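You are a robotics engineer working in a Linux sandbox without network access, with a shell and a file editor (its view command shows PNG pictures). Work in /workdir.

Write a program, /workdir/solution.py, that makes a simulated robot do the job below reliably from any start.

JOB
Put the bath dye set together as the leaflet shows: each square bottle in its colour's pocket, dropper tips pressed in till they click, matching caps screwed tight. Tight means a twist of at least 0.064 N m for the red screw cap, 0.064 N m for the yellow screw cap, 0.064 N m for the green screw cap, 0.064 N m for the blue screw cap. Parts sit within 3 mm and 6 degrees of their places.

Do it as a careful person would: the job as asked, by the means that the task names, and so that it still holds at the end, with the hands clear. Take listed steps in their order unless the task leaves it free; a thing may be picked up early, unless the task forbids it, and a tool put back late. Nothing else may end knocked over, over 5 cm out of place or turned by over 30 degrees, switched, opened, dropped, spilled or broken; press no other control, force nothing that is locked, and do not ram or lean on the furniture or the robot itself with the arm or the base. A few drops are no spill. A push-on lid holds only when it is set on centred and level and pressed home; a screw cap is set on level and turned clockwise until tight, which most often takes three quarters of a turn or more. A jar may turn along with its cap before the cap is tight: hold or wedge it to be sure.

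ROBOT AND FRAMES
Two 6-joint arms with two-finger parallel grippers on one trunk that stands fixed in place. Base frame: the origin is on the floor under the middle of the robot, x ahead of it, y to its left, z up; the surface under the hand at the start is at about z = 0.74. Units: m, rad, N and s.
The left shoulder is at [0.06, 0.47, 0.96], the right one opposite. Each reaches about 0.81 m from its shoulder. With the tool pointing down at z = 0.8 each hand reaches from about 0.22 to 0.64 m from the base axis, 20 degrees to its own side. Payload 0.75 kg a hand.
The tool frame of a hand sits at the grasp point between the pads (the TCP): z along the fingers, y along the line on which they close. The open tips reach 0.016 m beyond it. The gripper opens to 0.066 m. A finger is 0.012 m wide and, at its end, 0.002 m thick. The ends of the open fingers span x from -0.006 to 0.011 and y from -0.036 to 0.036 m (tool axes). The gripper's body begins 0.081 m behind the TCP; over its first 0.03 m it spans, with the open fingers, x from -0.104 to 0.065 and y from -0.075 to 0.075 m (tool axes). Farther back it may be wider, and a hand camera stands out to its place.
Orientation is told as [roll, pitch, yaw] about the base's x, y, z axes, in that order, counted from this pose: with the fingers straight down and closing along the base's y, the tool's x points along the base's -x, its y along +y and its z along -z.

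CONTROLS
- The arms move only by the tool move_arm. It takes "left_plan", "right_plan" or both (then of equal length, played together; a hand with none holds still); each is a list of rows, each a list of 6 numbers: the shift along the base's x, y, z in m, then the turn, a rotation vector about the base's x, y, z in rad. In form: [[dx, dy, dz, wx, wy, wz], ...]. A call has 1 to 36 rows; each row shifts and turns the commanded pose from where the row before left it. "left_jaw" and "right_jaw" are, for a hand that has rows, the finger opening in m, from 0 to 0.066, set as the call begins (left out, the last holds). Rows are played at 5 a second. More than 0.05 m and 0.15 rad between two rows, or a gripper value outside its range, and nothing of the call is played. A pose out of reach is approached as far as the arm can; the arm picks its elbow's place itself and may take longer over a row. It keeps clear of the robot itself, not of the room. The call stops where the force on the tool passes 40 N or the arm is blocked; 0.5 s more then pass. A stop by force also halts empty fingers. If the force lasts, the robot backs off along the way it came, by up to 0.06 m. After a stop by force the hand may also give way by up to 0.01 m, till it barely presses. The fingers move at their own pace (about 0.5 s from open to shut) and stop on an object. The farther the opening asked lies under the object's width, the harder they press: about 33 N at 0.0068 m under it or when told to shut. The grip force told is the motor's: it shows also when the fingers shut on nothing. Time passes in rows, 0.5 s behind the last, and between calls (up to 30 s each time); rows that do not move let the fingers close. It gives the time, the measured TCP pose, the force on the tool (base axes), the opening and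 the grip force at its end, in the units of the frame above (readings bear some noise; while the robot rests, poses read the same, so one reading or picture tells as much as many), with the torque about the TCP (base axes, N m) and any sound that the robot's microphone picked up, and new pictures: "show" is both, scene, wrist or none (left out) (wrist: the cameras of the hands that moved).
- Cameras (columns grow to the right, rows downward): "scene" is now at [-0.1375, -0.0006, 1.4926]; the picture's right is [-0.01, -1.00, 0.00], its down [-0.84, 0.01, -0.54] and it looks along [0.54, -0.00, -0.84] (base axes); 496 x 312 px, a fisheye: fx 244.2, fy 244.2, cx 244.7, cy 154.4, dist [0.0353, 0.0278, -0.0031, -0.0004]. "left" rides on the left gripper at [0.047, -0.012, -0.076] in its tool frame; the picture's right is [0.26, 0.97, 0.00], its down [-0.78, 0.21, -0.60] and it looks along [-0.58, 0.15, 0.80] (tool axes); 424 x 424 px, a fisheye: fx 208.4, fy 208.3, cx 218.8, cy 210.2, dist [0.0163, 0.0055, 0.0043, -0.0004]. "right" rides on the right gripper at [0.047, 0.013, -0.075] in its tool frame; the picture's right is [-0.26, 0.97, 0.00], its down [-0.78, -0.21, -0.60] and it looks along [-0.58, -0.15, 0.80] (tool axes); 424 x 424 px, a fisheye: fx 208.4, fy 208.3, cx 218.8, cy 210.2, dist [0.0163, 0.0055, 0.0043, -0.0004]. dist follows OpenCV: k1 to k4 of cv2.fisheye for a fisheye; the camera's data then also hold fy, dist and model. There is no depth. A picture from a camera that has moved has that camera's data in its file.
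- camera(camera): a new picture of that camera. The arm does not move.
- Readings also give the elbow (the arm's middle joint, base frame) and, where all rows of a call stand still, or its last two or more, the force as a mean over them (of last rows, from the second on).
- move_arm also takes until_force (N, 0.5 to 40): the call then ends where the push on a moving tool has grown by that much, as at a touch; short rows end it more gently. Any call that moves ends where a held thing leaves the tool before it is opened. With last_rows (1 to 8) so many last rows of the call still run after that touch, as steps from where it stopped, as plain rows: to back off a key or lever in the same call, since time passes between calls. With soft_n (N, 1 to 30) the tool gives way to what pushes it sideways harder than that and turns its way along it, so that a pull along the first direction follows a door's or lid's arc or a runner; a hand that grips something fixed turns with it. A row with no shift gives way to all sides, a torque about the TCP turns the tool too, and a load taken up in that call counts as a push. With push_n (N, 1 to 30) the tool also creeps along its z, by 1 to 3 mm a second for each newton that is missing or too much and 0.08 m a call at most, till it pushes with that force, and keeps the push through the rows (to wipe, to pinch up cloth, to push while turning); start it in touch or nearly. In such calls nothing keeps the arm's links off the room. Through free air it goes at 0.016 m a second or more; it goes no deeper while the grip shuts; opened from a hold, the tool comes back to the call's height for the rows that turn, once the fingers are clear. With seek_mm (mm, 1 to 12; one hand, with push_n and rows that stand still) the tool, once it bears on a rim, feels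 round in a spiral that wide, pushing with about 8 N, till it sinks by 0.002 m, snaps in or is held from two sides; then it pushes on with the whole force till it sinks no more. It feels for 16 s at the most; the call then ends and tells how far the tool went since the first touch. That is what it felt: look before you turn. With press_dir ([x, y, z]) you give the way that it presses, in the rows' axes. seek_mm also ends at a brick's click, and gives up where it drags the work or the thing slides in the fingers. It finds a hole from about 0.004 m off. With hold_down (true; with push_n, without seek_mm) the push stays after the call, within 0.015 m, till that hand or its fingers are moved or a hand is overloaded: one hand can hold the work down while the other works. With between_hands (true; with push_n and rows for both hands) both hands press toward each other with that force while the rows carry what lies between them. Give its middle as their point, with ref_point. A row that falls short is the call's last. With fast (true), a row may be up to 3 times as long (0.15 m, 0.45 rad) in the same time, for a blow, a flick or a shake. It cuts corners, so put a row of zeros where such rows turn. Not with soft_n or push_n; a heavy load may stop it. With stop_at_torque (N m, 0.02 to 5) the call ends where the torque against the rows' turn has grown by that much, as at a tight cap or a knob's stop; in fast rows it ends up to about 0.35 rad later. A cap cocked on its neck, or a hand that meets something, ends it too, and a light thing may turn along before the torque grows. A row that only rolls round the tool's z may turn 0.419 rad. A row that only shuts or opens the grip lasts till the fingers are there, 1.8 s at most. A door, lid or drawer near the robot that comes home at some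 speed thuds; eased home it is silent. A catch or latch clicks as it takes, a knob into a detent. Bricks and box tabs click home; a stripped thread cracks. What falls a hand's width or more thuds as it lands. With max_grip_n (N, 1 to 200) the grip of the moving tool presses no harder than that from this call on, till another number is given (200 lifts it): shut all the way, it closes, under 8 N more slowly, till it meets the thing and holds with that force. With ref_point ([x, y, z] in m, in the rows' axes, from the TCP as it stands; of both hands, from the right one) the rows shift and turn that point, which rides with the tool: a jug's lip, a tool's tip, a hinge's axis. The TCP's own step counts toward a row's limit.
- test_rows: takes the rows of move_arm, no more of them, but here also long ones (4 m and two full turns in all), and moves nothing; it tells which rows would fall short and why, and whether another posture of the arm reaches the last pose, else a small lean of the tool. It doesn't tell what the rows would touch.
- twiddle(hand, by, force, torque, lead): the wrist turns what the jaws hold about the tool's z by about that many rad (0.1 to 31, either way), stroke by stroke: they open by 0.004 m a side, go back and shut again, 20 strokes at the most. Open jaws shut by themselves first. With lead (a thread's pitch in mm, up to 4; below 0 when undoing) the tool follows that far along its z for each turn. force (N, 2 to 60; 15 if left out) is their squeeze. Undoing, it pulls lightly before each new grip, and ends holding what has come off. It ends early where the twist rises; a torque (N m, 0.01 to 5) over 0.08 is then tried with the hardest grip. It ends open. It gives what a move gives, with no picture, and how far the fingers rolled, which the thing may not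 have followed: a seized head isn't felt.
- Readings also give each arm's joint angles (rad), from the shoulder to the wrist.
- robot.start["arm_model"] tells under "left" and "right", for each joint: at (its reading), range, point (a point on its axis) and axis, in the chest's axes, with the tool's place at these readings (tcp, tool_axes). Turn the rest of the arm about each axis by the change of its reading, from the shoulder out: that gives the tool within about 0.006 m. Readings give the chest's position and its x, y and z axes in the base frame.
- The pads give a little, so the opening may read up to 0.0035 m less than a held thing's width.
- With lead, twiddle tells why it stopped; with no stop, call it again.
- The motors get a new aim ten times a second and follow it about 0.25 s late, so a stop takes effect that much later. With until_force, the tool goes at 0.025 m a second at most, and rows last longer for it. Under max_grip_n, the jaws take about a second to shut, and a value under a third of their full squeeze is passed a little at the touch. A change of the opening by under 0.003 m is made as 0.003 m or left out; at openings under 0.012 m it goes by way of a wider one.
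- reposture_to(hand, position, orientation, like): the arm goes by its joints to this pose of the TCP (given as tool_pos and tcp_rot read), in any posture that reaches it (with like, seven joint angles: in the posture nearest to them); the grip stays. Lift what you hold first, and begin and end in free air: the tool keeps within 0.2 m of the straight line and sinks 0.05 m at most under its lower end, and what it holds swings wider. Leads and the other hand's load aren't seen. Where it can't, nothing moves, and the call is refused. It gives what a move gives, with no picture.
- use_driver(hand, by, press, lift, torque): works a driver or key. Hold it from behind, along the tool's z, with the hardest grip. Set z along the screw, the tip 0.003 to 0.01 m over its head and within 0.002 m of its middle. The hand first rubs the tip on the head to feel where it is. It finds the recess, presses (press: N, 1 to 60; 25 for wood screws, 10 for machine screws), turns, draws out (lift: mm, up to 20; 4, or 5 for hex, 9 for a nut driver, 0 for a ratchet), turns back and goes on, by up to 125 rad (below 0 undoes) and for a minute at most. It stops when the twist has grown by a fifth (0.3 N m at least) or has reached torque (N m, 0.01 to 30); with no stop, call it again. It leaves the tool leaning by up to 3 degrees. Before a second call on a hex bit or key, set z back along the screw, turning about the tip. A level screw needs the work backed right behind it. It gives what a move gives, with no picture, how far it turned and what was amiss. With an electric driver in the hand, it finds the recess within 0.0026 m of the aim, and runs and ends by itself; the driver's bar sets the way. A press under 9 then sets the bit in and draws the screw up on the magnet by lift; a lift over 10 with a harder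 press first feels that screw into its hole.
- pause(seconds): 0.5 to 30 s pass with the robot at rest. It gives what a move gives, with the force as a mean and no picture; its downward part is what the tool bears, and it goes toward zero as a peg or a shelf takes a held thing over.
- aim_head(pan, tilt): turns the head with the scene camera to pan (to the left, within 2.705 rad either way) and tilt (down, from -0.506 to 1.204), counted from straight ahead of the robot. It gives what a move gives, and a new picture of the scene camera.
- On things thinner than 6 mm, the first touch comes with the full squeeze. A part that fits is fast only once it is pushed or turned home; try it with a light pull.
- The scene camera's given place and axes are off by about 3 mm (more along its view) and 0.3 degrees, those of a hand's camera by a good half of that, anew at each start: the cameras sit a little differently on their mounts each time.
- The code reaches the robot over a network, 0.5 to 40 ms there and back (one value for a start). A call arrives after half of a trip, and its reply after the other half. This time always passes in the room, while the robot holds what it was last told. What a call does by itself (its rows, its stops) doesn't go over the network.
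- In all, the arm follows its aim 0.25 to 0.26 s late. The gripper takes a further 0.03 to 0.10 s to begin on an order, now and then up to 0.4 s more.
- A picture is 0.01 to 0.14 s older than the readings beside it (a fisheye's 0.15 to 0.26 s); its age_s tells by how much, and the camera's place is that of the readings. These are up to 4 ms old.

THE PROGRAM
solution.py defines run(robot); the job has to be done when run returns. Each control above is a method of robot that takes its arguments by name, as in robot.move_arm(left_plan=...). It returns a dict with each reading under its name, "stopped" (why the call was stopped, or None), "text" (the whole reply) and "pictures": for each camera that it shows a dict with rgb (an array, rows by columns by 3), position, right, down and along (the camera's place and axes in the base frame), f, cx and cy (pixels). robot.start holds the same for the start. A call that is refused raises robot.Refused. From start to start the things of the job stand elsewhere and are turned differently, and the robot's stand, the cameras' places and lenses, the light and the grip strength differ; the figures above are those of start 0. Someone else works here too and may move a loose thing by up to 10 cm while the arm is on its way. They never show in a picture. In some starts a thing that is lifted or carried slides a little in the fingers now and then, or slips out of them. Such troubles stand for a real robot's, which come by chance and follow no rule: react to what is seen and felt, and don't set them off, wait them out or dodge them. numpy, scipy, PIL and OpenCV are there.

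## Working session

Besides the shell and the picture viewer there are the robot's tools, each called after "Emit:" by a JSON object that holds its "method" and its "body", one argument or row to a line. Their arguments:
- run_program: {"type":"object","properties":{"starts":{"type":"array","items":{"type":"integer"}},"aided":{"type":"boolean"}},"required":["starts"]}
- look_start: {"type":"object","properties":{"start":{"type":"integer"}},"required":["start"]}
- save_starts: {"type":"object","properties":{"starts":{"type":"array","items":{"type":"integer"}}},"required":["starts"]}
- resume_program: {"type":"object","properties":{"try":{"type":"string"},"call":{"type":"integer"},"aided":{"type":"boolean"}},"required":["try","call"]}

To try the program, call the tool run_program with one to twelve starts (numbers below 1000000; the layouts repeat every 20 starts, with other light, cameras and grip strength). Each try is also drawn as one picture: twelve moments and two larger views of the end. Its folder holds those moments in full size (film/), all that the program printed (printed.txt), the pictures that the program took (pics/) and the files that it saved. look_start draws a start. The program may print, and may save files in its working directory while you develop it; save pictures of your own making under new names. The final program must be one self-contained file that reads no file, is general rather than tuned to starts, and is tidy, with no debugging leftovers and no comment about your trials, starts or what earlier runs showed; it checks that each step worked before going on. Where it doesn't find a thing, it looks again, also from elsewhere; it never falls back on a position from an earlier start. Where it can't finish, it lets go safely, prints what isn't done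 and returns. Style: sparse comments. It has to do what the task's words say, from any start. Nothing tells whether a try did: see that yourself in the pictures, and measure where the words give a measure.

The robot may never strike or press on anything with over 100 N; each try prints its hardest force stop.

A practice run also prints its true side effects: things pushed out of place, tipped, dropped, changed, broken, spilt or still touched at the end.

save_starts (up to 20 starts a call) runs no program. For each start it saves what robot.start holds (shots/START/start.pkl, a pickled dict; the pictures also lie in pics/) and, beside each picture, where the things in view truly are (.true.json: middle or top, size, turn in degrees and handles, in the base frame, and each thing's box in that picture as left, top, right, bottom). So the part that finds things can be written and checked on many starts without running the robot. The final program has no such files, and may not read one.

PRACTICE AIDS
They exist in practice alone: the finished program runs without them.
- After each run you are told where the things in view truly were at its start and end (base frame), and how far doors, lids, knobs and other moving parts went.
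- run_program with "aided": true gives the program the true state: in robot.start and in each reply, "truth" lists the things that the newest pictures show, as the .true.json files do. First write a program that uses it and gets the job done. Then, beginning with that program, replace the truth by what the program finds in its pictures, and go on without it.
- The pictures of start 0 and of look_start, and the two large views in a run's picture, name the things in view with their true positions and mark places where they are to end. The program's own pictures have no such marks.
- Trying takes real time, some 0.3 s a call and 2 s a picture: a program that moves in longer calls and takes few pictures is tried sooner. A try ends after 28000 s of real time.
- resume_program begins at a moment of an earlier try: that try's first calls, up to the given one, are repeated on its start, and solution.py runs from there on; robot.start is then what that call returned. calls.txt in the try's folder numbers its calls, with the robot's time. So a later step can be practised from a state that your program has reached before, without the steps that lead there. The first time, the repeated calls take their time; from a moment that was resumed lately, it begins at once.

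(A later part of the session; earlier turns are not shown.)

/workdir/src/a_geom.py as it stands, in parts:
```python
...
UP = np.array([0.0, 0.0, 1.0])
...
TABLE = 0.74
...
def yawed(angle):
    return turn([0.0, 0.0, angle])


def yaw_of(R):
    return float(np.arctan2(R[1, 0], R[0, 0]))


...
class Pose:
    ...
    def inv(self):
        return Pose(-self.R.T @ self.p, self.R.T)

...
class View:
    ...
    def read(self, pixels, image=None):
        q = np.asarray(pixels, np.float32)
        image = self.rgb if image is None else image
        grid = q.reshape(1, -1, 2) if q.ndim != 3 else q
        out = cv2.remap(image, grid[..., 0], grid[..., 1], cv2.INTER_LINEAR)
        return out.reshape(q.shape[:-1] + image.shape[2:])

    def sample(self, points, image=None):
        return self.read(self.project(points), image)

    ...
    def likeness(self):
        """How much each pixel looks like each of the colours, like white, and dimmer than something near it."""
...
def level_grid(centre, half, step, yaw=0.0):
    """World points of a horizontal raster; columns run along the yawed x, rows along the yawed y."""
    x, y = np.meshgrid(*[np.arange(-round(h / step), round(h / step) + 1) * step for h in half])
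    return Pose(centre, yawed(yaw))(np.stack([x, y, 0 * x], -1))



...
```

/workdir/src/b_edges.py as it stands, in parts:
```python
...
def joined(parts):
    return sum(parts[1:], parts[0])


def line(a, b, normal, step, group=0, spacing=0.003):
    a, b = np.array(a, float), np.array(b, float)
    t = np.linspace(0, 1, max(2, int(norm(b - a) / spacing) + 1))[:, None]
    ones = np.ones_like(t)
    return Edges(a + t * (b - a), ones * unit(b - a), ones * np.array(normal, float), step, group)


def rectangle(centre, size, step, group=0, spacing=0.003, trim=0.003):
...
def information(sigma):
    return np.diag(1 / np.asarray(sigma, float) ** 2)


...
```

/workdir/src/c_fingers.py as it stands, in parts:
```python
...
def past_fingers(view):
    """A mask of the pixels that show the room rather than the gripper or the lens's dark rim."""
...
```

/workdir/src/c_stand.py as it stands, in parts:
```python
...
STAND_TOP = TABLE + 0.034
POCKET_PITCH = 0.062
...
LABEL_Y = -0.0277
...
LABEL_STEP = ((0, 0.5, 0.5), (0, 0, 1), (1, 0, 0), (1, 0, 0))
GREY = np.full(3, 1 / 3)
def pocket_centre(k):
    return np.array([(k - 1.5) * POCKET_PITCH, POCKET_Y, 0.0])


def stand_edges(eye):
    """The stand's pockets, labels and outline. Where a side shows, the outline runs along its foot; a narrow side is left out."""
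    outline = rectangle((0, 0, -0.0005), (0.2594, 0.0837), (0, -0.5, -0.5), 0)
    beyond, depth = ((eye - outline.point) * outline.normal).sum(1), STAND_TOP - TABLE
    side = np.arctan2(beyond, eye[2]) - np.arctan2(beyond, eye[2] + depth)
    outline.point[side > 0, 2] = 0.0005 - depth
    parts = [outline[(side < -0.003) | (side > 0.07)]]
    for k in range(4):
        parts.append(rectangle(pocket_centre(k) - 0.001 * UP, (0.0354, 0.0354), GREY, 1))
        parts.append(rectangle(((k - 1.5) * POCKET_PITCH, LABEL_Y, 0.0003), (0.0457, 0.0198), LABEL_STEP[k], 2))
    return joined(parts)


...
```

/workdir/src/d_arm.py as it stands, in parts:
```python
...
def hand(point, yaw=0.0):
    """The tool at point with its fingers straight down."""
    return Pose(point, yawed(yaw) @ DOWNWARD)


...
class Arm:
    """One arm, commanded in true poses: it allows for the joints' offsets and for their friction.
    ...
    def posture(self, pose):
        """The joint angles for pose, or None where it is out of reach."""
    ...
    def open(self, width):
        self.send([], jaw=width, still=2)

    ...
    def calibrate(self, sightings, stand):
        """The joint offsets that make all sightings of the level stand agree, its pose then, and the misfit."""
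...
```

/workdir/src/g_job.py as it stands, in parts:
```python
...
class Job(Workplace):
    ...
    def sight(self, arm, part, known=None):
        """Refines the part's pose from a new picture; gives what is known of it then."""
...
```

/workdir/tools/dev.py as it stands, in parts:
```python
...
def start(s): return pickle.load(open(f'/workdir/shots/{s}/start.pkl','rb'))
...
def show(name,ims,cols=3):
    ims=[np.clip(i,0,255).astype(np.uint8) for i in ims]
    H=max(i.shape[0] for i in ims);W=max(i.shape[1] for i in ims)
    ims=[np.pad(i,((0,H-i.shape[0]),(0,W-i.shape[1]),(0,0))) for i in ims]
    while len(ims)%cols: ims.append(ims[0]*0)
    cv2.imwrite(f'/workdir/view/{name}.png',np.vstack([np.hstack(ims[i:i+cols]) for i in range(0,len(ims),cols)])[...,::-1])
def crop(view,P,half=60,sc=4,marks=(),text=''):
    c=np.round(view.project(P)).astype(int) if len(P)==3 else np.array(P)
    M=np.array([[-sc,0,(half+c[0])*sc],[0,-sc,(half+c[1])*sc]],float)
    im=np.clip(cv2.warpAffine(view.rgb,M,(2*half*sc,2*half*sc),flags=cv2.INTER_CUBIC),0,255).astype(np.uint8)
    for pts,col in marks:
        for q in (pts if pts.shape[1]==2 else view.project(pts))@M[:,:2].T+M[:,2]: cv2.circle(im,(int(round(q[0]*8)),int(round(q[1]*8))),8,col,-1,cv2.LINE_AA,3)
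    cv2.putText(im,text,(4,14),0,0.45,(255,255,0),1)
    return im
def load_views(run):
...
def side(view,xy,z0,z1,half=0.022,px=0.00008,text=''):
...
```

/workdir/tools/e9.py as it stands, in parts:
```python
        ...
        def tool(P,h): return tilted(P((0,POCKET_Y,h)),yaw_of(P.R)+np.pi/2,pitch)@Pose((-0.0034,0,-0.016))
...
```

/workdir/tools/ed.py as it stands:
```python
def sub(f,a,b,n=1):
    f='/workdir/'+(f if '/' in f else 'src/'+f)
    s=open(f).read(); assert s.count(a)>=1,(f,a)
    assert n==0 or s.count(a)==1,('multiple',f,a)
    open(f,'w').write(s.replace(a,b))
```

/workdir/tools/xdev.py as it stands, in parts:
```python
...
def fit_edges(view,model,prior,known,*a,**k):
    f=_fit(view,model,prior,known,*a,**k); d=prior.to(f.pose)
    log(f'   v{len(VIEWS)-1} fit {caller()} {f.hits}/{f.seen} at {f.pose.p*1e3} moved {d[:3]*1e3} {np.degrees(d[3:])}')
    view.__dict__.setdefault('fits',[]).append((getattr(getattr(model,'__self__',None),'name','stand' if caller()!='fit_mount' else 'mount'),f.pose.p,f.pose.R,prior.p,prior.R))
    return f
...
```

View /workdir/view/f.png

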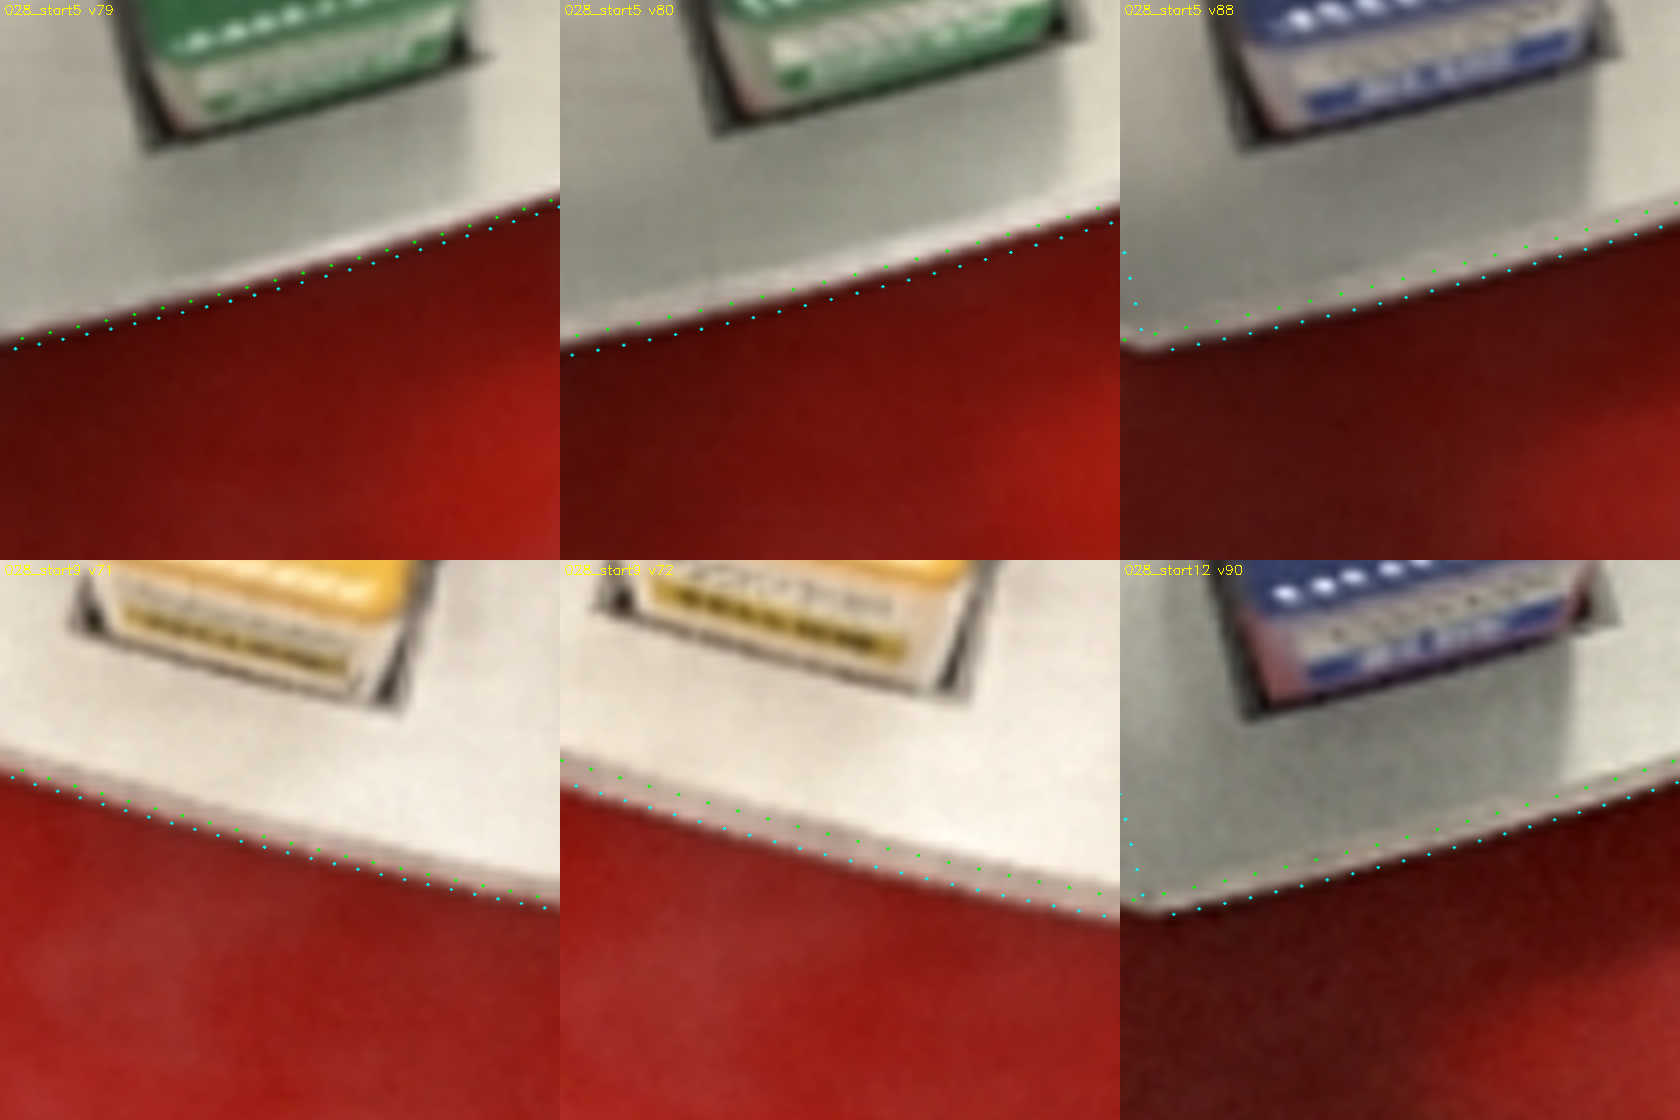

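```bash
cd /workdir && cat tools/k17.py; ls runs | tr '\n' ' '; ls runs/026_start2 runs/028_start2 | head -40
```

```text
exec(open('/workdir/tools/dev.py').read())
# re-run calibration offline on saved views
run,s=sys.argv[1],int(sys.argv[2])
V,_=load_views(run)
class R: start=start(s)
arms={k:Arm(R,k) for k in('left','right')}
sight=[];scene=None
for i,v in enumerate(V):
    if v.tag=='scene':
        scene=find_stand(v); sight=[]; stand=scene; print(i,'scene',scene.p*1e3,np.degrees(yaw_of(scene.R)),[ (t['centre'],t['yaw']) for t in (v.truth or []) if t['name']=='dye stand']); continue
    if v.tag!='calibrate': continue
    a=arms[v.side]; a.mount=v.tool.inv()@v.cam
    v.tool=a.chain.forward(v.q+a.offsets); v.cam=v.tool@a.mount; v.free=past_fingers(v)
    guess=stand
    if not sight: guess=match_stand(v,stand.p,0.05,yaw_of(stand.R)+np.radians(np.arange(-9,10,3)))[1] or stand
    fit=fit_edges(v,stand_edges,guess,information([0.02]*3+[0.1]*3),(10,8,6,4,3,2,2))
    sight.append((v.q,v.cam.inv()@fit.pose,fit.info)); stand,m=a.calibrate(sight,scene)
    d=guess.to(fit.pose)
    print(i,v.side,f'{fit.hits}/{fit.seen}',d[:3]*1e3,np.degrees(d[3:]),'offs',np.degrees(a.offsets),'stand',stand.p*1e3,'misfit %.1f'%m)
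002_start1 003_start0 004_start3 005_start10 006_start2 007_start7 008_start7 009_start7 010_start7 011_start7 012_start7 013_start7 014_start7 015_start7 016_start7 017_start13 018_start10 018_start13 018_start9 019_start7 020_start7 021_start7 022_start7 023_start7 024_start7 025_start0 025_start13 026_start1 026_start10 026_start12 026_start13 026_start15 026_start16 026_start17 026_start2 026_start3 026_start4 026_start5 026_start9 027_start10 027_start13 028_start1 028_start10 028_start12 028_start13 028_start2 028_start3 028_start5 028_start9 runs/026_start2:
pics
printed.txt
snap_132.pkl
snap_155.pkl
snap_164.pkl
snap_205.pkl
snap_231.pkl
snap_33.pkl
snap_45.pkl
snap_85.pkl
solution.py
views.seq

runs/028_start2:
calls.txt
film
film.png
pics
printed.txt
snap_116.pkl
snap_142.pkl
snap_183.pkl
snap_207.pkl
snap_246.pkl
snap_275.pkl
snap_312.pkl
snap_33.pkl
snap_350.pkl
snap_386.pkl
snap_436.pkl
snap_461.pkl
snap_542.pkl
snap_618.pkl
snap_624.pkl
snap_648.pkl
snap_724.pkl
snap_75.pkl
solution.py
views.seq
```

```bash
cd /workdir && cat > tools/k22.py <<'E'
exec(open('/workdir/tools/dev.py').read())
ims=[]
for run in sorted(glob.glob('runs/02[68]_*')):
    run=os.path.basename(run)
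    try: V,_=load_views(run)
    except Exception as e: print(run,e); continue
    rec={}
    for i,v in enumerate(V):
        if v.tag not in('calibrate','sight_socket','approach_stand','sight_cap'): continue
        f=[f for f in getattr(v,'fits',[]) if f[0]=='stand']
        if not f: continue
        P=Pose(*f[-1][1:3]); eye=P.inv()(v.cam.p); v.free=past_fingers(v)
        o=rectangle((0,0,-0.0005),(0.2594,0.0837),0)
        beyond=((eye-o.point)*o.normal).sum(1); side=np.arctan2(beyond,eye[2])-np.arctan2(beyond,eye[2]+0.034)
        for n in np.unique(o.normal,axis=0):
            m=(o.normal==n).all(1)&(side>0.012)&(v.sample(P(o.point),v.free)>0.9)
            if m.sum()<8: continue
            pt=o.point[m]; c=[np.median(v.sample(P(x)),0) for x in (pt-0.004*n,pt-0.017*UP,pt-0.034*UP+0.005*n)]
            w=np.round(P.R@n).astype(int)[:2]
            rec.setdefault(tuple(w),[]).append((side[m].mean(),c,i))
    for w,r in rec.items():
        print(run,w,len(r),'side %.3f'%np.median([x[0] for x in r]),*np.median([x[1] for x in r],0).astype(int))
E
python3 tools/k22.py | sed 's/np.int64//g'
```

```text
028_start1 ((-1), (0)) 6 side 0.126 [134 118  97] [131 106  64] [95 22 16]
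028_start1 ((1), (0)) 2 side 0.014 [210 198 178] [164 139 126] [97 19 13]
028_start10 ((1), (0)) 2 side 0.014 [181 175 161] [189 169 160] [97 19 14]
028_start12 ((-1), (0)) 2 side 0.023 [246 244 214] [162 133 116] [122  33  26]
028_start12 ((1), (0)) 1 side 0.013 [186 180 161] [199 178 163] [98 20 13]
028_start13 ((-1), (0)) 6 side 0.021 [227 211 180] [119  94  81] [83 19 15]
028_start2 ((1), (0)) 2 side 0.013 [151 146 136] [113  87  81] [80 14 10]
028_start3 ((1), (0)) 3 side 0.013 [168 168 161] [180 164 159] [86 16 13]
028_start3 ((0), (-1)) 1 side 0.012 [173 176 169] [69 58 55] [61 15 13]
028_start5 ((-1), (0)) 2 side 0.066 [219 207 182] [134 103  85] [97 23 17]
028_start9 ((-1), (0)) 6 side 0.013 [243 234 218] [190 158 145] [135  30  23]
028_start9 ((0), (1)) 1 side 0.013 [232 225 213] [117  86  76] [118  32  26]
```

```bash
cd /workdir && cat > tools/k23.py <<'E'
exec(open('/workdir/tools/dev.py').read())
def variant(kind):
    def edges(eye):
        outline = rectangle((0, 0, -0.0005), (0.2594, 0.0837), (0, -0.5, -0.5), 0)
        beyond, depth = ((eye - outline.point) * outline.normal).sum(1), STAND_TOP - TABLE
        side = np.arctan2(beyond, eye[2]) - np.arctan2(beyond, eye[2] + depth)
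        outline.point[side > 0, 2] = 0.0005 - depth
        if kind=='chroma': outline.step[side>-0.003]=(0.9,-0.5,-0.5)
        if kind=='allchroma': outline.step[:]=(0.9,-0.5,-0.5)
        if kind=='chroma3': outline.step[side>-0.003]=(0.9,-0.5,-0.5); outline.group[side>-0.003]=3
        parts = [outline[(side < -0.003) | (side > 0.07)] if kind=='drop' else outline]
        for k in range(4):
            parts.append(rectangle(pocket_centre(k) - 0.001 * UP, (0.0354, 0.0354), GREY, 1))
            parts.append(rectangle(((k - 1.5) * POCKET_PITCH, LABEL_Y, 0.0003), (0.0457, 0.0198), LABEL_STEP[k], 2))
        return joined(parts)
    return edges
K=('drop','foot','chroma','chroma3','allchroma')
tot={k:[] for k in K}
for run in sorted(glob.glob('runs/02[68]_*')):
    run=os.path.basename(run); s=int(run.split('start')[1])
    try: V,_=load_views(run)
    except Exception as e: continue
    class R: start=start(s)
    out=[]
    for kind in K:
        model=variant(kind); arms={k:Arm(R,k) for k in('left','right')}; res={}
        for i,v in enumerate(V[:12]):
            if v.tag=='scene': scene=Pose(*v.fits[-1][1:3]); scene=Pose((*scene.p[:2],STAND_TOP),yawed(yaw_of(scene.R))); sight=[]; continue
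            if v.tag!='calibrate': continue
            a=arms[v.side]; a.mount=v.tool.inv()@v.cam; v.free=past_fingers(v)
            f=[f for f in v.fits if f[0]=='stand'][-1]
            fit=fit_edges(v,model,Pose(*f[3:5]),information([0.02]*3+[0.1]*3),(4,3,2,2),start=Pose(*f[1:3]))
            sight.append((v.q,v.cam.inv()@fit.pose,fit.info)); o,st,m=a.calibrate(sight,scene); res[v.side]=(m,o,fit.share)
        out.append(' '.join(f'{m:.1f}' for m,o,_ in res.values())); tot[kind]+=[m for m,_,_ in res.values()]
    print(run,' | '.join(out))
for k in K: print(k,np.mean(tot[k]))
E
python3 tools/k23.py
```

```text
026_start1  |  |  |  | 
026_start10 40.8 1.1 | 40.8 1.1 | 40.8 1.1 | 40.8 1.1 | 40.7 1.1
026_start12  |  |  |  | 
026_start13  |  |  |  | 
026_start15  |  |  |  | 
026_start16  |  |  |  | 
026_start17  |  |  |  | 
026_start2  |  |  |  | 
026_start3  |  |  |  | 
026_start4  |  |  |  | 
026_start5  |  |  |  | 
026_start9  |  |  |  | 
028_start1 40.7 1.1 | 40.7 1.3 | 40.7 1.1 | 40.7 1.0 | 40.7 1.2
028_start10 43.0 1.1 | 43.0 1.1 | 43.0 1.1 | 43.0 1.1 | 42.9 1.1
028_start12 55.4 2.2 | 55.4 2.2 | 55.4 2.2 | 55.4 2.2 | 55.2 2.1
028_start13 51.6 1.0 | 53.3 1.1 | 53.6 0.9 | 52.4 1.0 | 53.4 1.6
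028_start2 52.9 2.6 | 52.9 2.6 | 52.9 2.6 | 52.9 2.6 | 52.8 2.6
028_start3 55.1 1.2 | 55.1 1.2 | 55.1 1.2 | 55.1 1.2 | 55.0 1.2
028_start5 61.5 1.5 | 62.3 1.5 | 62.4 1.5 | 61.9 1.5 | 62.0 1.5
028_start9 60.1 2.3 | 60.1 2.7 | 60.1 2.3 | 60.1 2.2 | 60.0 2.1
drop 26.397439498826106
foot 26.572523033369393
chroma 26.559793082499183
chroma3 26.453824541105917
allchroma 26.503796899700333
```

```bash
cd /workdir && python3 - <<'E'
exec(open('/workdir/tools/dev.py').read())
for r in ('028_start2','026_start2'):
    V,_=load_views(r)
    for i,v in enumerate(V[:13]): print(i,v.tag,getattr(v,'side',None),[(f[0],f[1]*1e3) for f in getattr(v,'fits',[])])
E
grep -E "offsets" runs/028_start2/printed.txt
```

```text
0 scene None [('stand', array([332.06, -33.19, 773.88])), ('stand', array([364.39, 116.9 , 740.  ]))]
1 calibrate left [('stand', array([339.13, -25.71, 773.99]))]
2 calibrate left [('stand', array([335.59, -36.14, 773.39]))]
3 calibrate left [('stand', array([335.52, -35.99, 774.01]))]
4 calibrate left [('stand', array([337.4 , -35.52, 773.8 ]))]
5 scene None [('stand', array([332.06, -33.25, 773.91]))]
6 calibrate right [('stand', array([328.09, -43.33, 775.3 ]))]
7 calibrate right [('stand', array([338.99, -32.59, 773.98]))]
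8 calibrate right [('stand', array([340.27, -32.04, 773.84]))]
9 calibrate right [('stand', array([340.06, -31.74, 774.19]))]
10 scene None [('stand', array([332.06, -33.1 , 773.9 ]))]
11 search left []
12 sight left [('red bottle', array([255.65, 255.44, 743.38]))]
0 sight left []
1 sight left []
2 sight left []
3 <genexpr> left []
4 <genexpr> left []
5 sight left []
6 sight left []
7 <genexpr> left []
8 <genexpr> left []
9 <genexpr> left []
10 sight left []
11 sight left []
12 <genexpr> left []
[8 14.7] left offsets [ 0.76 -0.    0.25  0.12 -1.75 -0.88] stand [335.31 -35.62 774.08] yaw -89.1 misfit 0.9
[11 18.1] left offsets [ 0.76  0.08  0.01  0.04 -1.69 -1.03] stand [336.17 -36.3  774.1 ] yaw -89.2 misfit 1.0
[14 22.5] left offsets [ 0.68 -0.14  0.4  -0.07 -1.99 -1.62] stand [337.37 -35.38 774.19] yaw -89.7 misfit 1.4
[17 27.1] left offsets [ 0.68 -0.16  0.4  -0.08 -2.01 -1.64] stand [337.46 -35.48 774.19] yaw -89.7 misfit 1.4
[22 39.8] right offsets [ 1.86 -0.21  0.21 -3.65 -2.22  4.4 ] stand [338.35 -32.72 774.07] yaw -89.0 misfit 2.2
[25 43.0] right offsets [ 2.06 -0.34  0.4  -4.14 -2.5   4.39] stand [339.85 -32.47 774.06] yaw -88.8 misfit 2.4
[28 47.6] right offsets [ 2.21 -0.25  0.2  -4.31 -2.42  4.8 ] stand [339.98 -31.5  774.04] yaw -89.0 misfit 2.6
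[31 51.6] right offsets [ 2.26 -0.25  0.18 -4.44 -2.45  4.84] stand [340.29 -31.4  774.17] yaw -89.0 misfit 2.6
```

```bash
cd /workdir && sed -i "s/scene=Pose(\*v.fits\[-1\]\[1:3\])/scene=Pose(*v.fits[0][1:3])/; s/runs\/02\[68\]_\*/runs\/02[58]_*/" tools/k23.py && python3 tools/k23.py
```

```text
025_start0 1.7 1.6 | 1.7 5.4 | 1.7 1.6 | 1.7 1.6 | 1.7 1.6
025_start13 1.1 0.9 | 3.9 3.4 | 1.1 0.9 | 1.1 0.9 | 1.1 1.1
028_start1 1.2 1.1 | 1.2 1.3 | 1.2 1.1 | 1.2 1.0 | 1.3 1.2
028_start10 1.6 1.1 | 1.6 1.1 | 1.6 1.1 | 1.6 1.1 | 1.6 1.1
028_start12 1.5 2.2 | 1.5 2.2 | 1.5 2.2 | 1.5 2.2 | 1.5 2.1
028_start13 1.0 1.0 | 1.0 1.1 | 1.0 0.9 | 1.0 1.0 | 1.0 1.6
028_start2 1.4 2.6 | 1.4 2.6 | 1.4 2.6 | 1.4 2.6 | 1.4 2.6
028_start3 1.7 1.2 | 1.7 1.2 | 1.7 1.2 | 1.7 1.2 | 1.7 1.2
028_start5 1.6 1.5 | 1.6 1.5 | 1.5 1.5 | 1.6 1.5 | 1.6 1.5
028_start9 1.2 2.3 | 1.2 2.7 | 1.2 2.3 | 1.2 2.2 | 1.3 2.1
drop 1.479422503789079
foot 1.9665153220956184
chroma 1.475433831948577
chroma3 1.4602814303868334
allchroma 1.5087861795602817
```

```bash
cd /workdir && python3 - <<'E'
exec(open('tools/ed.py').read())
sub('c_stand.py','''    """The stand's pockets, labels and outline. Where a side shows, the outline runs along its foot; a narrow side is left out."""
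    outline = rectangle((0, 0, -0.0005), (0.2594, 0.0837), (0, -0.5, -0.5), 0)
    beyond, depth = ((eye - outline.point) * outline.normal).sum(1), STAND_TOP - TABLE
    side = np.arctan2(beyond, eye[2]) - np.arctan2(beyond, eye[2] + depth)
    outline.point[side > 0, 2] = 0.0005 - depth
    parts = [outline[(side < -0.003) | (side > 0.07)]]
''','''    """The stand's pockets, labels and outline. Where a side shows, the outline runs along its foot, where the red begins."""
    outline = rectangle((0, 0, -0.0005), (0.2594, 0.0837), (0, -0.5, -0.5), 0)
    beyond = ((eye - outline.point) * outline.normal).sum(1)
    outline.point[beyond > 0, 2] = TABLE + 0.0005 - STAND_TOP
    outline.step[beyond > -0.003], outline.group[beyond > -0.003] = (0.9, -0.5, -0.5), 3
    parts = [outline]
''')
E
python3 - <<'E'
exec(open('/workdir/tools/dev.py').read())
ims=[]
for r,k in (('028_start1',-1),('028_start5',-1),('028_start9',-1),('028_start12',-1),('028_start13',-1),('028_start3',-1)):
    V,_=load_views(r); v=[v for v in V if v.tag=='scene'][k]
    t=[t for t in v.truth if t['name']=='dye stand']; c=np.array(t[0]['centre'])
    ims.append(crop(v,c,70,4,[],r)[::-1,::-1])
show('f',ims,3)
E
```

```text
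(no output)
```

View /workdir/view/f.png

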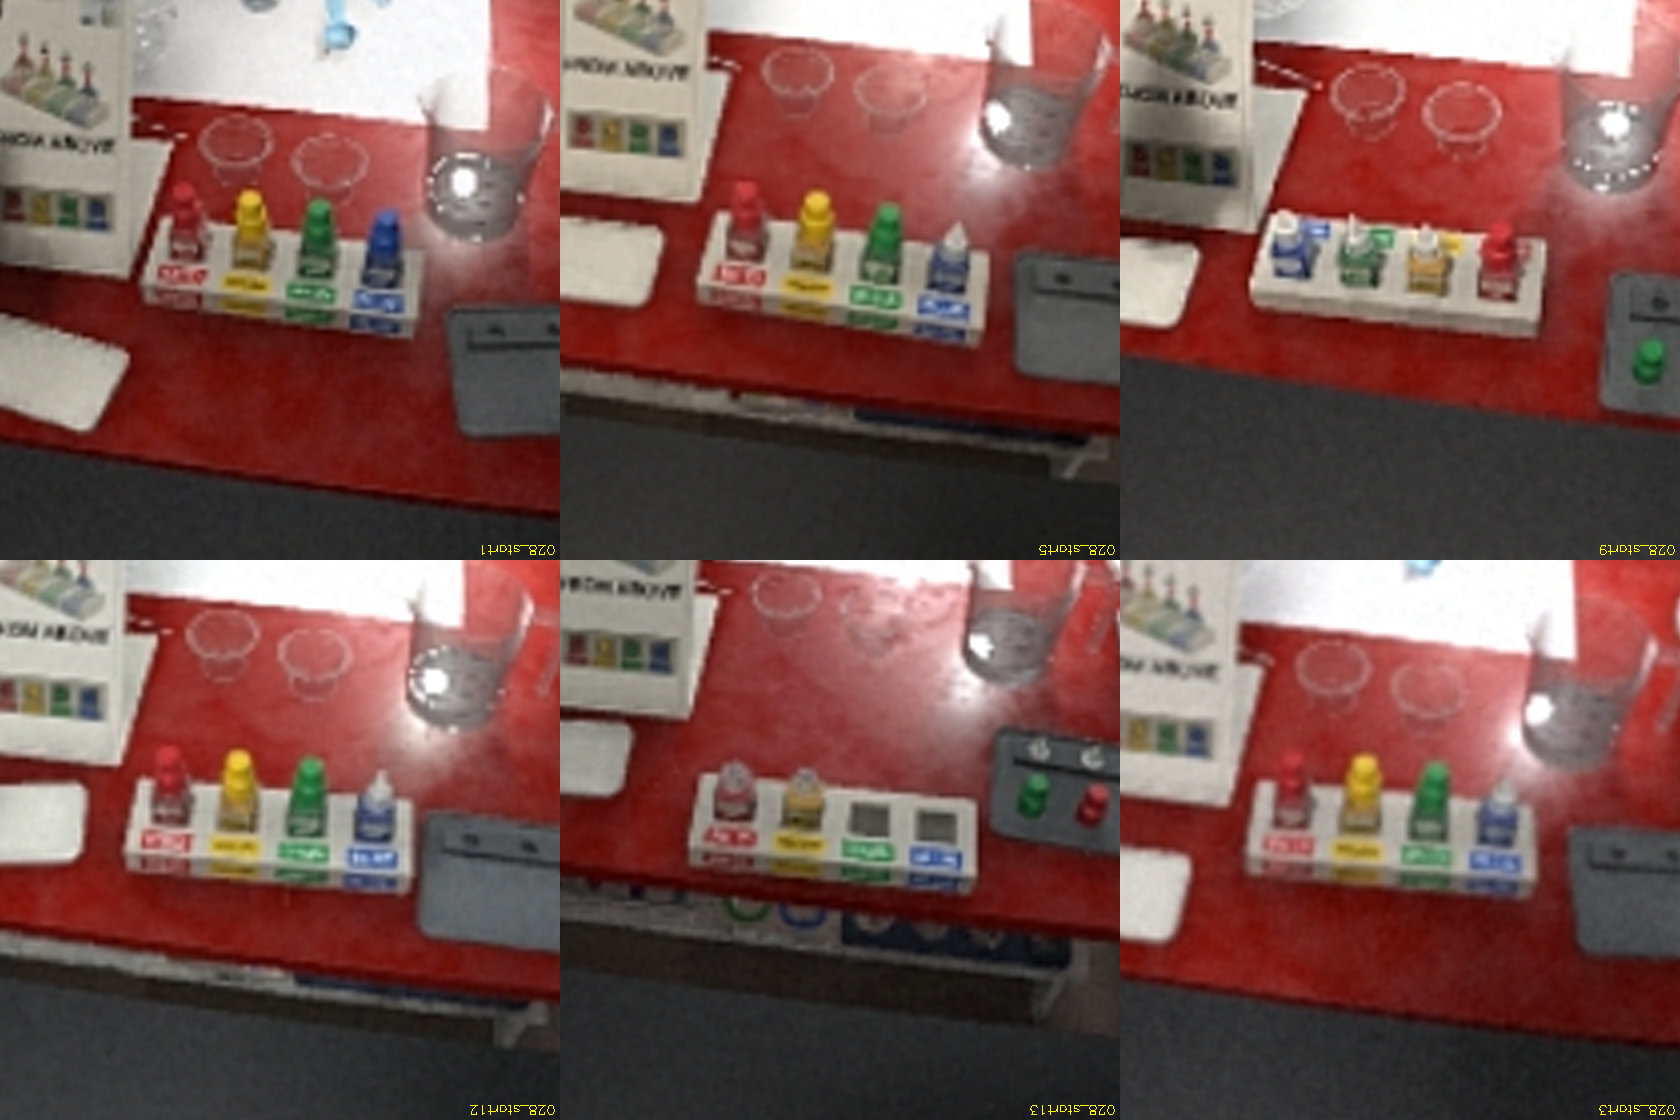

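```bash
cd /workdir && python3 - <<'E'
exec(open('/workdir/tools/dev.py').read())
class R: start=start(13)
a=Arm(R,'left'); print(a.chain.limits, a.chain.shoulder)
for z in (0.76,0.78,0.81,0.84,0.87,0.89,0.92):
    out=[]
    for S in (0.6,0.5,0.42,0.35,0.27):
        STRAIGHTEST=S
        for d in np.arange(0.5,0.7,0.001):
            if a.posture(hand(a.chain.shoulder*[1,1,0]+[d*0.64,-d*0.768,z])) is None: break
        out.append(d)
    print(z,np.array(out)*1e3)
V,_=load_views('028_start13')
ims=[]
for i in (25,26):
    v=V[i]; g=level_grid((0.4,0,TABLE),(0.15,0.2),0.0006)
    im=np.clip(v.sample(g),0,255).astype(np.uint8)
    for x in np.arange(0.26,0.55,0.02):
        c=int((x-0.25)/0.0006); cv2.line(im,(c,0),(c,20),(255,255,0)); cv2.putText(im,'%d'%round(x*100),(c-8,34),0,0.35,(255,255,0))
    ims.append(im); ims.append(np.repeat(v.sample(g,v.likeness['red'])[...,None]*255,3,2))
show('f',ims,4)
E
```

```text
[[-3.05  3.05]
 [-1.82  1.22]
 [ 0.03  3.11]
 [-3.05  3.05]
 [-1.83  2.2 ]
 [-3.05  3.05]] [0.06 0.47 0.96]
0.76 [590. 590. 590. 590. 590.]
0.78 [594. 594. 594. 594. 594.]
0.81 [592. 597. 598. 598. 598.]
0.84 [589. 594. 597. 598. 598.]
0.87 [584. 589. 593. 595. 596.]
0.89 [580. 585. 589. 591. 592.]
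0.92 [572. 578. 581. 583. 585.]
```

View /workdir/view/f.png

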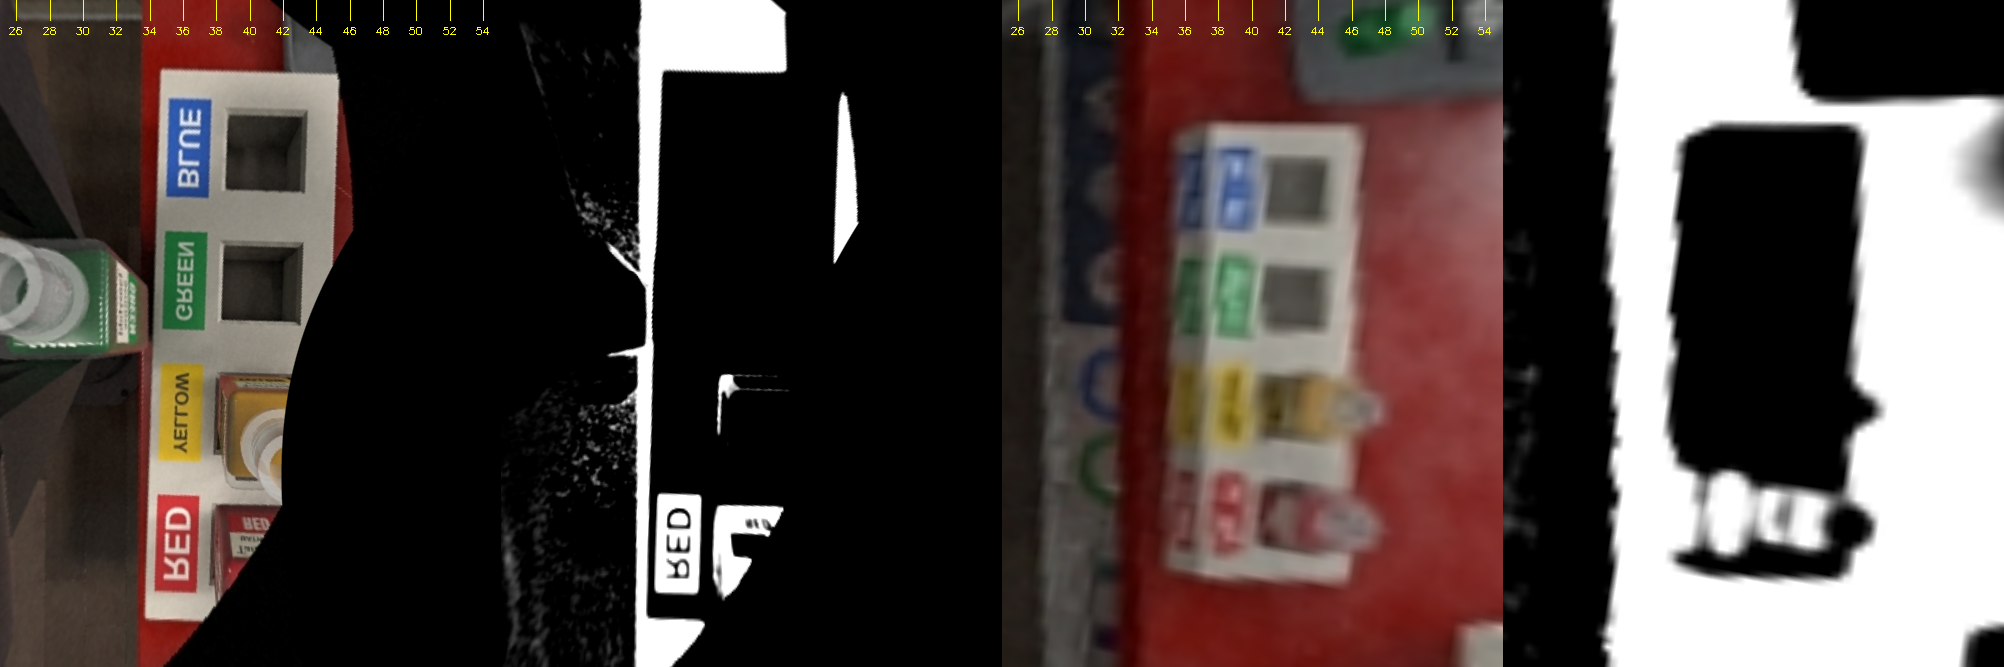

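```bash
cd /workdir && for s in 1 2 12; do echo "=== $s"; grep -B6 -A12 -E "Trying again: the (green|dropper)" runs/028_start$s/printed.txt | grep -vE "step foot|start foot" | cut -c1-260; done
```

```text
=== 1
[133 179.4] == pick left green bottle [292.09 290.39 744.  ] yaw 80.0
[134 180.7]    open left p [303.57 466.46 952.58] F [4.3, -1.0, -0.1] Mz 0.03 gap 52.0 g 0.1
[137 184.3]       scan bottle green 0.018 [(0.74, [294.0, 287.0])]
[137 184.3]    v27 fit sight 108/281 at [293.75 288.1  742.56] moved [-0.69  0.84 -1.44] [0.18 0.18 3.18]
[137 184.3]       scan bottle green 0.14 [(0.74, [294.0, 287.0])]
[137 184.3]    noted [('green bottle', [294.0, 287.0]), ('blue bottle', [316.0, 423.0])]
Trying again: the green bottle is not where it was.
[139 187.4]    open left p [339.83 284.49 868.13] F [1.4, -1.3, -0.4] Mz -0.02 gap 64.0 g 0.1
[140 188.8] SNAP green bottle
[140 188.8] == pick left green bottle [294.44 287.26 744.  ] yaw 80.0
[141 189.7]    open left p [339.52 286.01 901.84] F [1.2, -1.1, -2.8] Mz -0.03 gap 52.0 g 0.1
[144 191.8]       scan bottle green 0.018 [(0.75, [292.0, 287.0])]
[144 191.8]    v28 fit sight 187/307 at [292.78 287.57 745.24] moved [0.64 0.31 1.24] [-0.32  0.11  3.61]
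[144 191.8]       in tool [ 49.81   0.59 121.14] green stock bottle [0.292, 0.29, 0.782] y-95 t0
[146 194.6]    settled left p [295.21 289.27 843.87] err [-0.95  2.08 -1.37] [-0.18 -0.14 -0.23] F [1.4, -0.9, 2.5] Mz -0.02 gap 52.0 g 0.0
[148 195.6]       scan bottle green 0.005 [(0.75, [293.0, 287.0])]
[148 195.6]    v29 fit sight 181/260 at [293.06 286.86 745.58] moved [ 0.28 -0.71  0.34] [ 0.05 -0.09  0.48]
[148 195.6]       in tool [ 1.49 -2.1  98.09] 
--
[711 923.0]    tightened yellow screw cap [0.38, 0.149, 0.833] y90 t0
[711 923.0] SNAP green cap
[711 923.0] == pick right green cap [334.39 -98.63 744.  ] yaw 0.0
[716 937.3]       scan cap green 0.018 []
[716 937.3]       scan cap green 0.14 [(0.68, [366.0, -111.0])]
[716 937.3]    noted [('green cap', [366.0, -111.0]), ('blue cap', [355.0, -217.0])]
Trying again: the green cap is not where it was.
[718 939.5]    open right p [291.04 -97.28 831.54] F [-0.4, -0.6, -0.7] Mz -0.01 gap 55.8 g 0.1
[719 941.2] SNAP green cap
[719 941.2] == pick right green cap [ 365.54 -110.69  744.  ] yaw 0.0
[720 942.5]    open right p [290.11 -97.83 902.24] F [0.0, -0.3, -3.1] Mz 0.01 gap 43.8 g 0.1
[723 944.8]       scan cap green 0.018 [(0.81, [366.0, -110.0])]
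[723 944.8]    v83 fit sight 119/159 at [ 364.93 -109.94  745.35] moved [-0.61 -0.04  1.35] [-0.06  0.08 -0.  ]
[723 944.8]       in tool [44.92 -0.65 88.34] green screw cap [0.365, -0.106, 0.764] y-79 t0
[724 946.3]    settled right p [ 364.75 -110.77  807.55] err [ 0.82 -0.83 -2.8 ] [-0.06  0.03 -0.11] F [-3.4, -4.6, 1.0] Mz 0.0 gap 43.8 g 0.0
[726 947.3]       scan cap green 0.005 [(0.67, [366.0, -109.0])]
[726 947.3]    v84 fit sight 105/155 at [ 365.28 -109.85  744.23] moved [ 0.36  0.09 -1.12] [-0.    0.19  0.01]
[726 947.3]       in tool [ 0.07 -0.79 63.12] 
=== 2
[618 793.2]    tightened yellow screw cap [0.345, 0.0, 0.833] y-44 t0
[618 793.2] SNAP green cap
[618 793.2] == pick right green cap [ 300.61 -242.9   744.  ] yaw 0.0
[621 799.9]       scan cap green 0.018 []
[621 799.9]       scan cap green 0.14 [(0.61, [333.0, -250.0])]
[621 799.9]    noted [('green cap', [333.0, -250.0]), ('blue cap', [313.0, -363.0])]
Trying again: the green cap is not where it was.
[623 802.3]    open right p [ 259.68 -239.62  835.88] F [1.1, 0.3, -0.5] Mz -0.01 gap 56.3 g 0.0
[624 804.1] SNAP green cap
[624 804.1] == pick right green cap [ 333.28 -250.24  744.  ] yaw 0.0
[625 805.4]    open right p [ 261.03 -237.59  905.06] F [0.8, 0.0, -2.8] Mz 0.0 gap 44.2 g 0.1
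[628 807.9]       scan cap green 0.018 [(0.77, [332.0, -249.0])]
[628 807.9]    v72 fit sight 117/154 at [ 332.58 -249.87  745.76] moved [ 0.8  -0.38  1.76] [ 0.24 -0.28 -0.01]
[628 807.9]       in tool [45.13 -0.32 82.91] green screw cap [0.327, -0.248, 0.764] y-84 t0
[629 809.6]    settled right p [ 330.87 -250.08  809.46] err [-0.71 -0.21 -1.3 ] [-0.37  0.41 -0.14] F [-4.4, -3.0, 1.8] Mz -0.06 gap 44.2 g 0.0
[631 810.6]       scan cap green 0.005 [(0.63, [333.0, -249.0])]
[631 810.6]    v73 fit sight 106/155 at [ 332.56 -248.79  745.49] moved [-0.01  1.08 -0.27] [0.06 0.13 0.  ]
[631 810.6]       in tool [ 1.24 -1.23 63.89] 
=== 12
[380 492.4]    open right p [313.51   1.22 769.23] F [0.7, -1.5, -1.3] Mz 0.01 gap 32.5 g 0.1
[381 494.0] SNAP dropper tip of the green bottle
[381 494.0] == pick left dropper tip of the green bottle [309.57   1.4  750.8 ] yaw 0.0
[385 504.4]       scan dropper tip green 0.018 []
[385 504.4]       scan dropper tip green 0.14 [(0.8, [312.0, 82.0]), (0.32, [327.0, -92.0])]
[385 504.4]    noted [('dropper tip of the gre', [312.0, 82.0]), ('red cap', [359.0, -186.0]), ('yellow cap', [360.0, -307.0]), ('green cap', [358.0, -125.0]), ('blue cap', [359.0, -246.0])]
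Trying again: the dropper tip of the green bottle is not where it was.
[387 506.5]    open left p [354.97   1.65 815.29] F [-0.8, 2.1, -0.5] Mz -0.02 gap 44.6 g 0.1
[388 508.4] SNAP dropper tip of the green bottle
[388 508.4] == pick left dropper tip of the green bottle [312.31  82.31 754.8 ] yaw 0.0
[389 509.4]    open left p [354.57   1.11 897.35] F [4.0, -8.7, 0.3] Mz -0.02 gap 32.5 g 0.0
[392 512.4]       scan dropper tip green 0.018 [(0.84, [312.0, 85.0])]
[392 512.4]    v54 fit sight 104/111 at [312.45  85.89 754.57] moved [ 0.14  0.41 -0.23] [-0.07 -0.09 -0.  ]
[392 512.4]       in tool [48.88  5.13 73.85] dropper tip [0.311, 0.085, 0.756] y87 t0; dropper tip [0.42, -0.187, 0.764] y-90 t0; dropper tip [0.401, 0.15, 0.834] y92 t0; dropper tip [0.404, 0.088, 0.834] y93 t0
[393 514.1]    settled left p [316.15  84.98 802.58] err [ 0.3  -0.91  2.01] [-0.33 -0.4   0.38] F [4.5, -6.5, -0.8] Mz 0.04 gap 32.5 g 0.0
[395 515.1]       scan dropper tip green 0.005 [(0.85, [310.0, 87.0])]
[395 515.1]    v55 fit sight 96/114 at [310.93  86.36 752.12] moved [-1.53  0.47 -2.46] [-0.1  -0.04 -0.  ]
[395 515.1]       in tool [ 5.27  1.41 50.42] 
```

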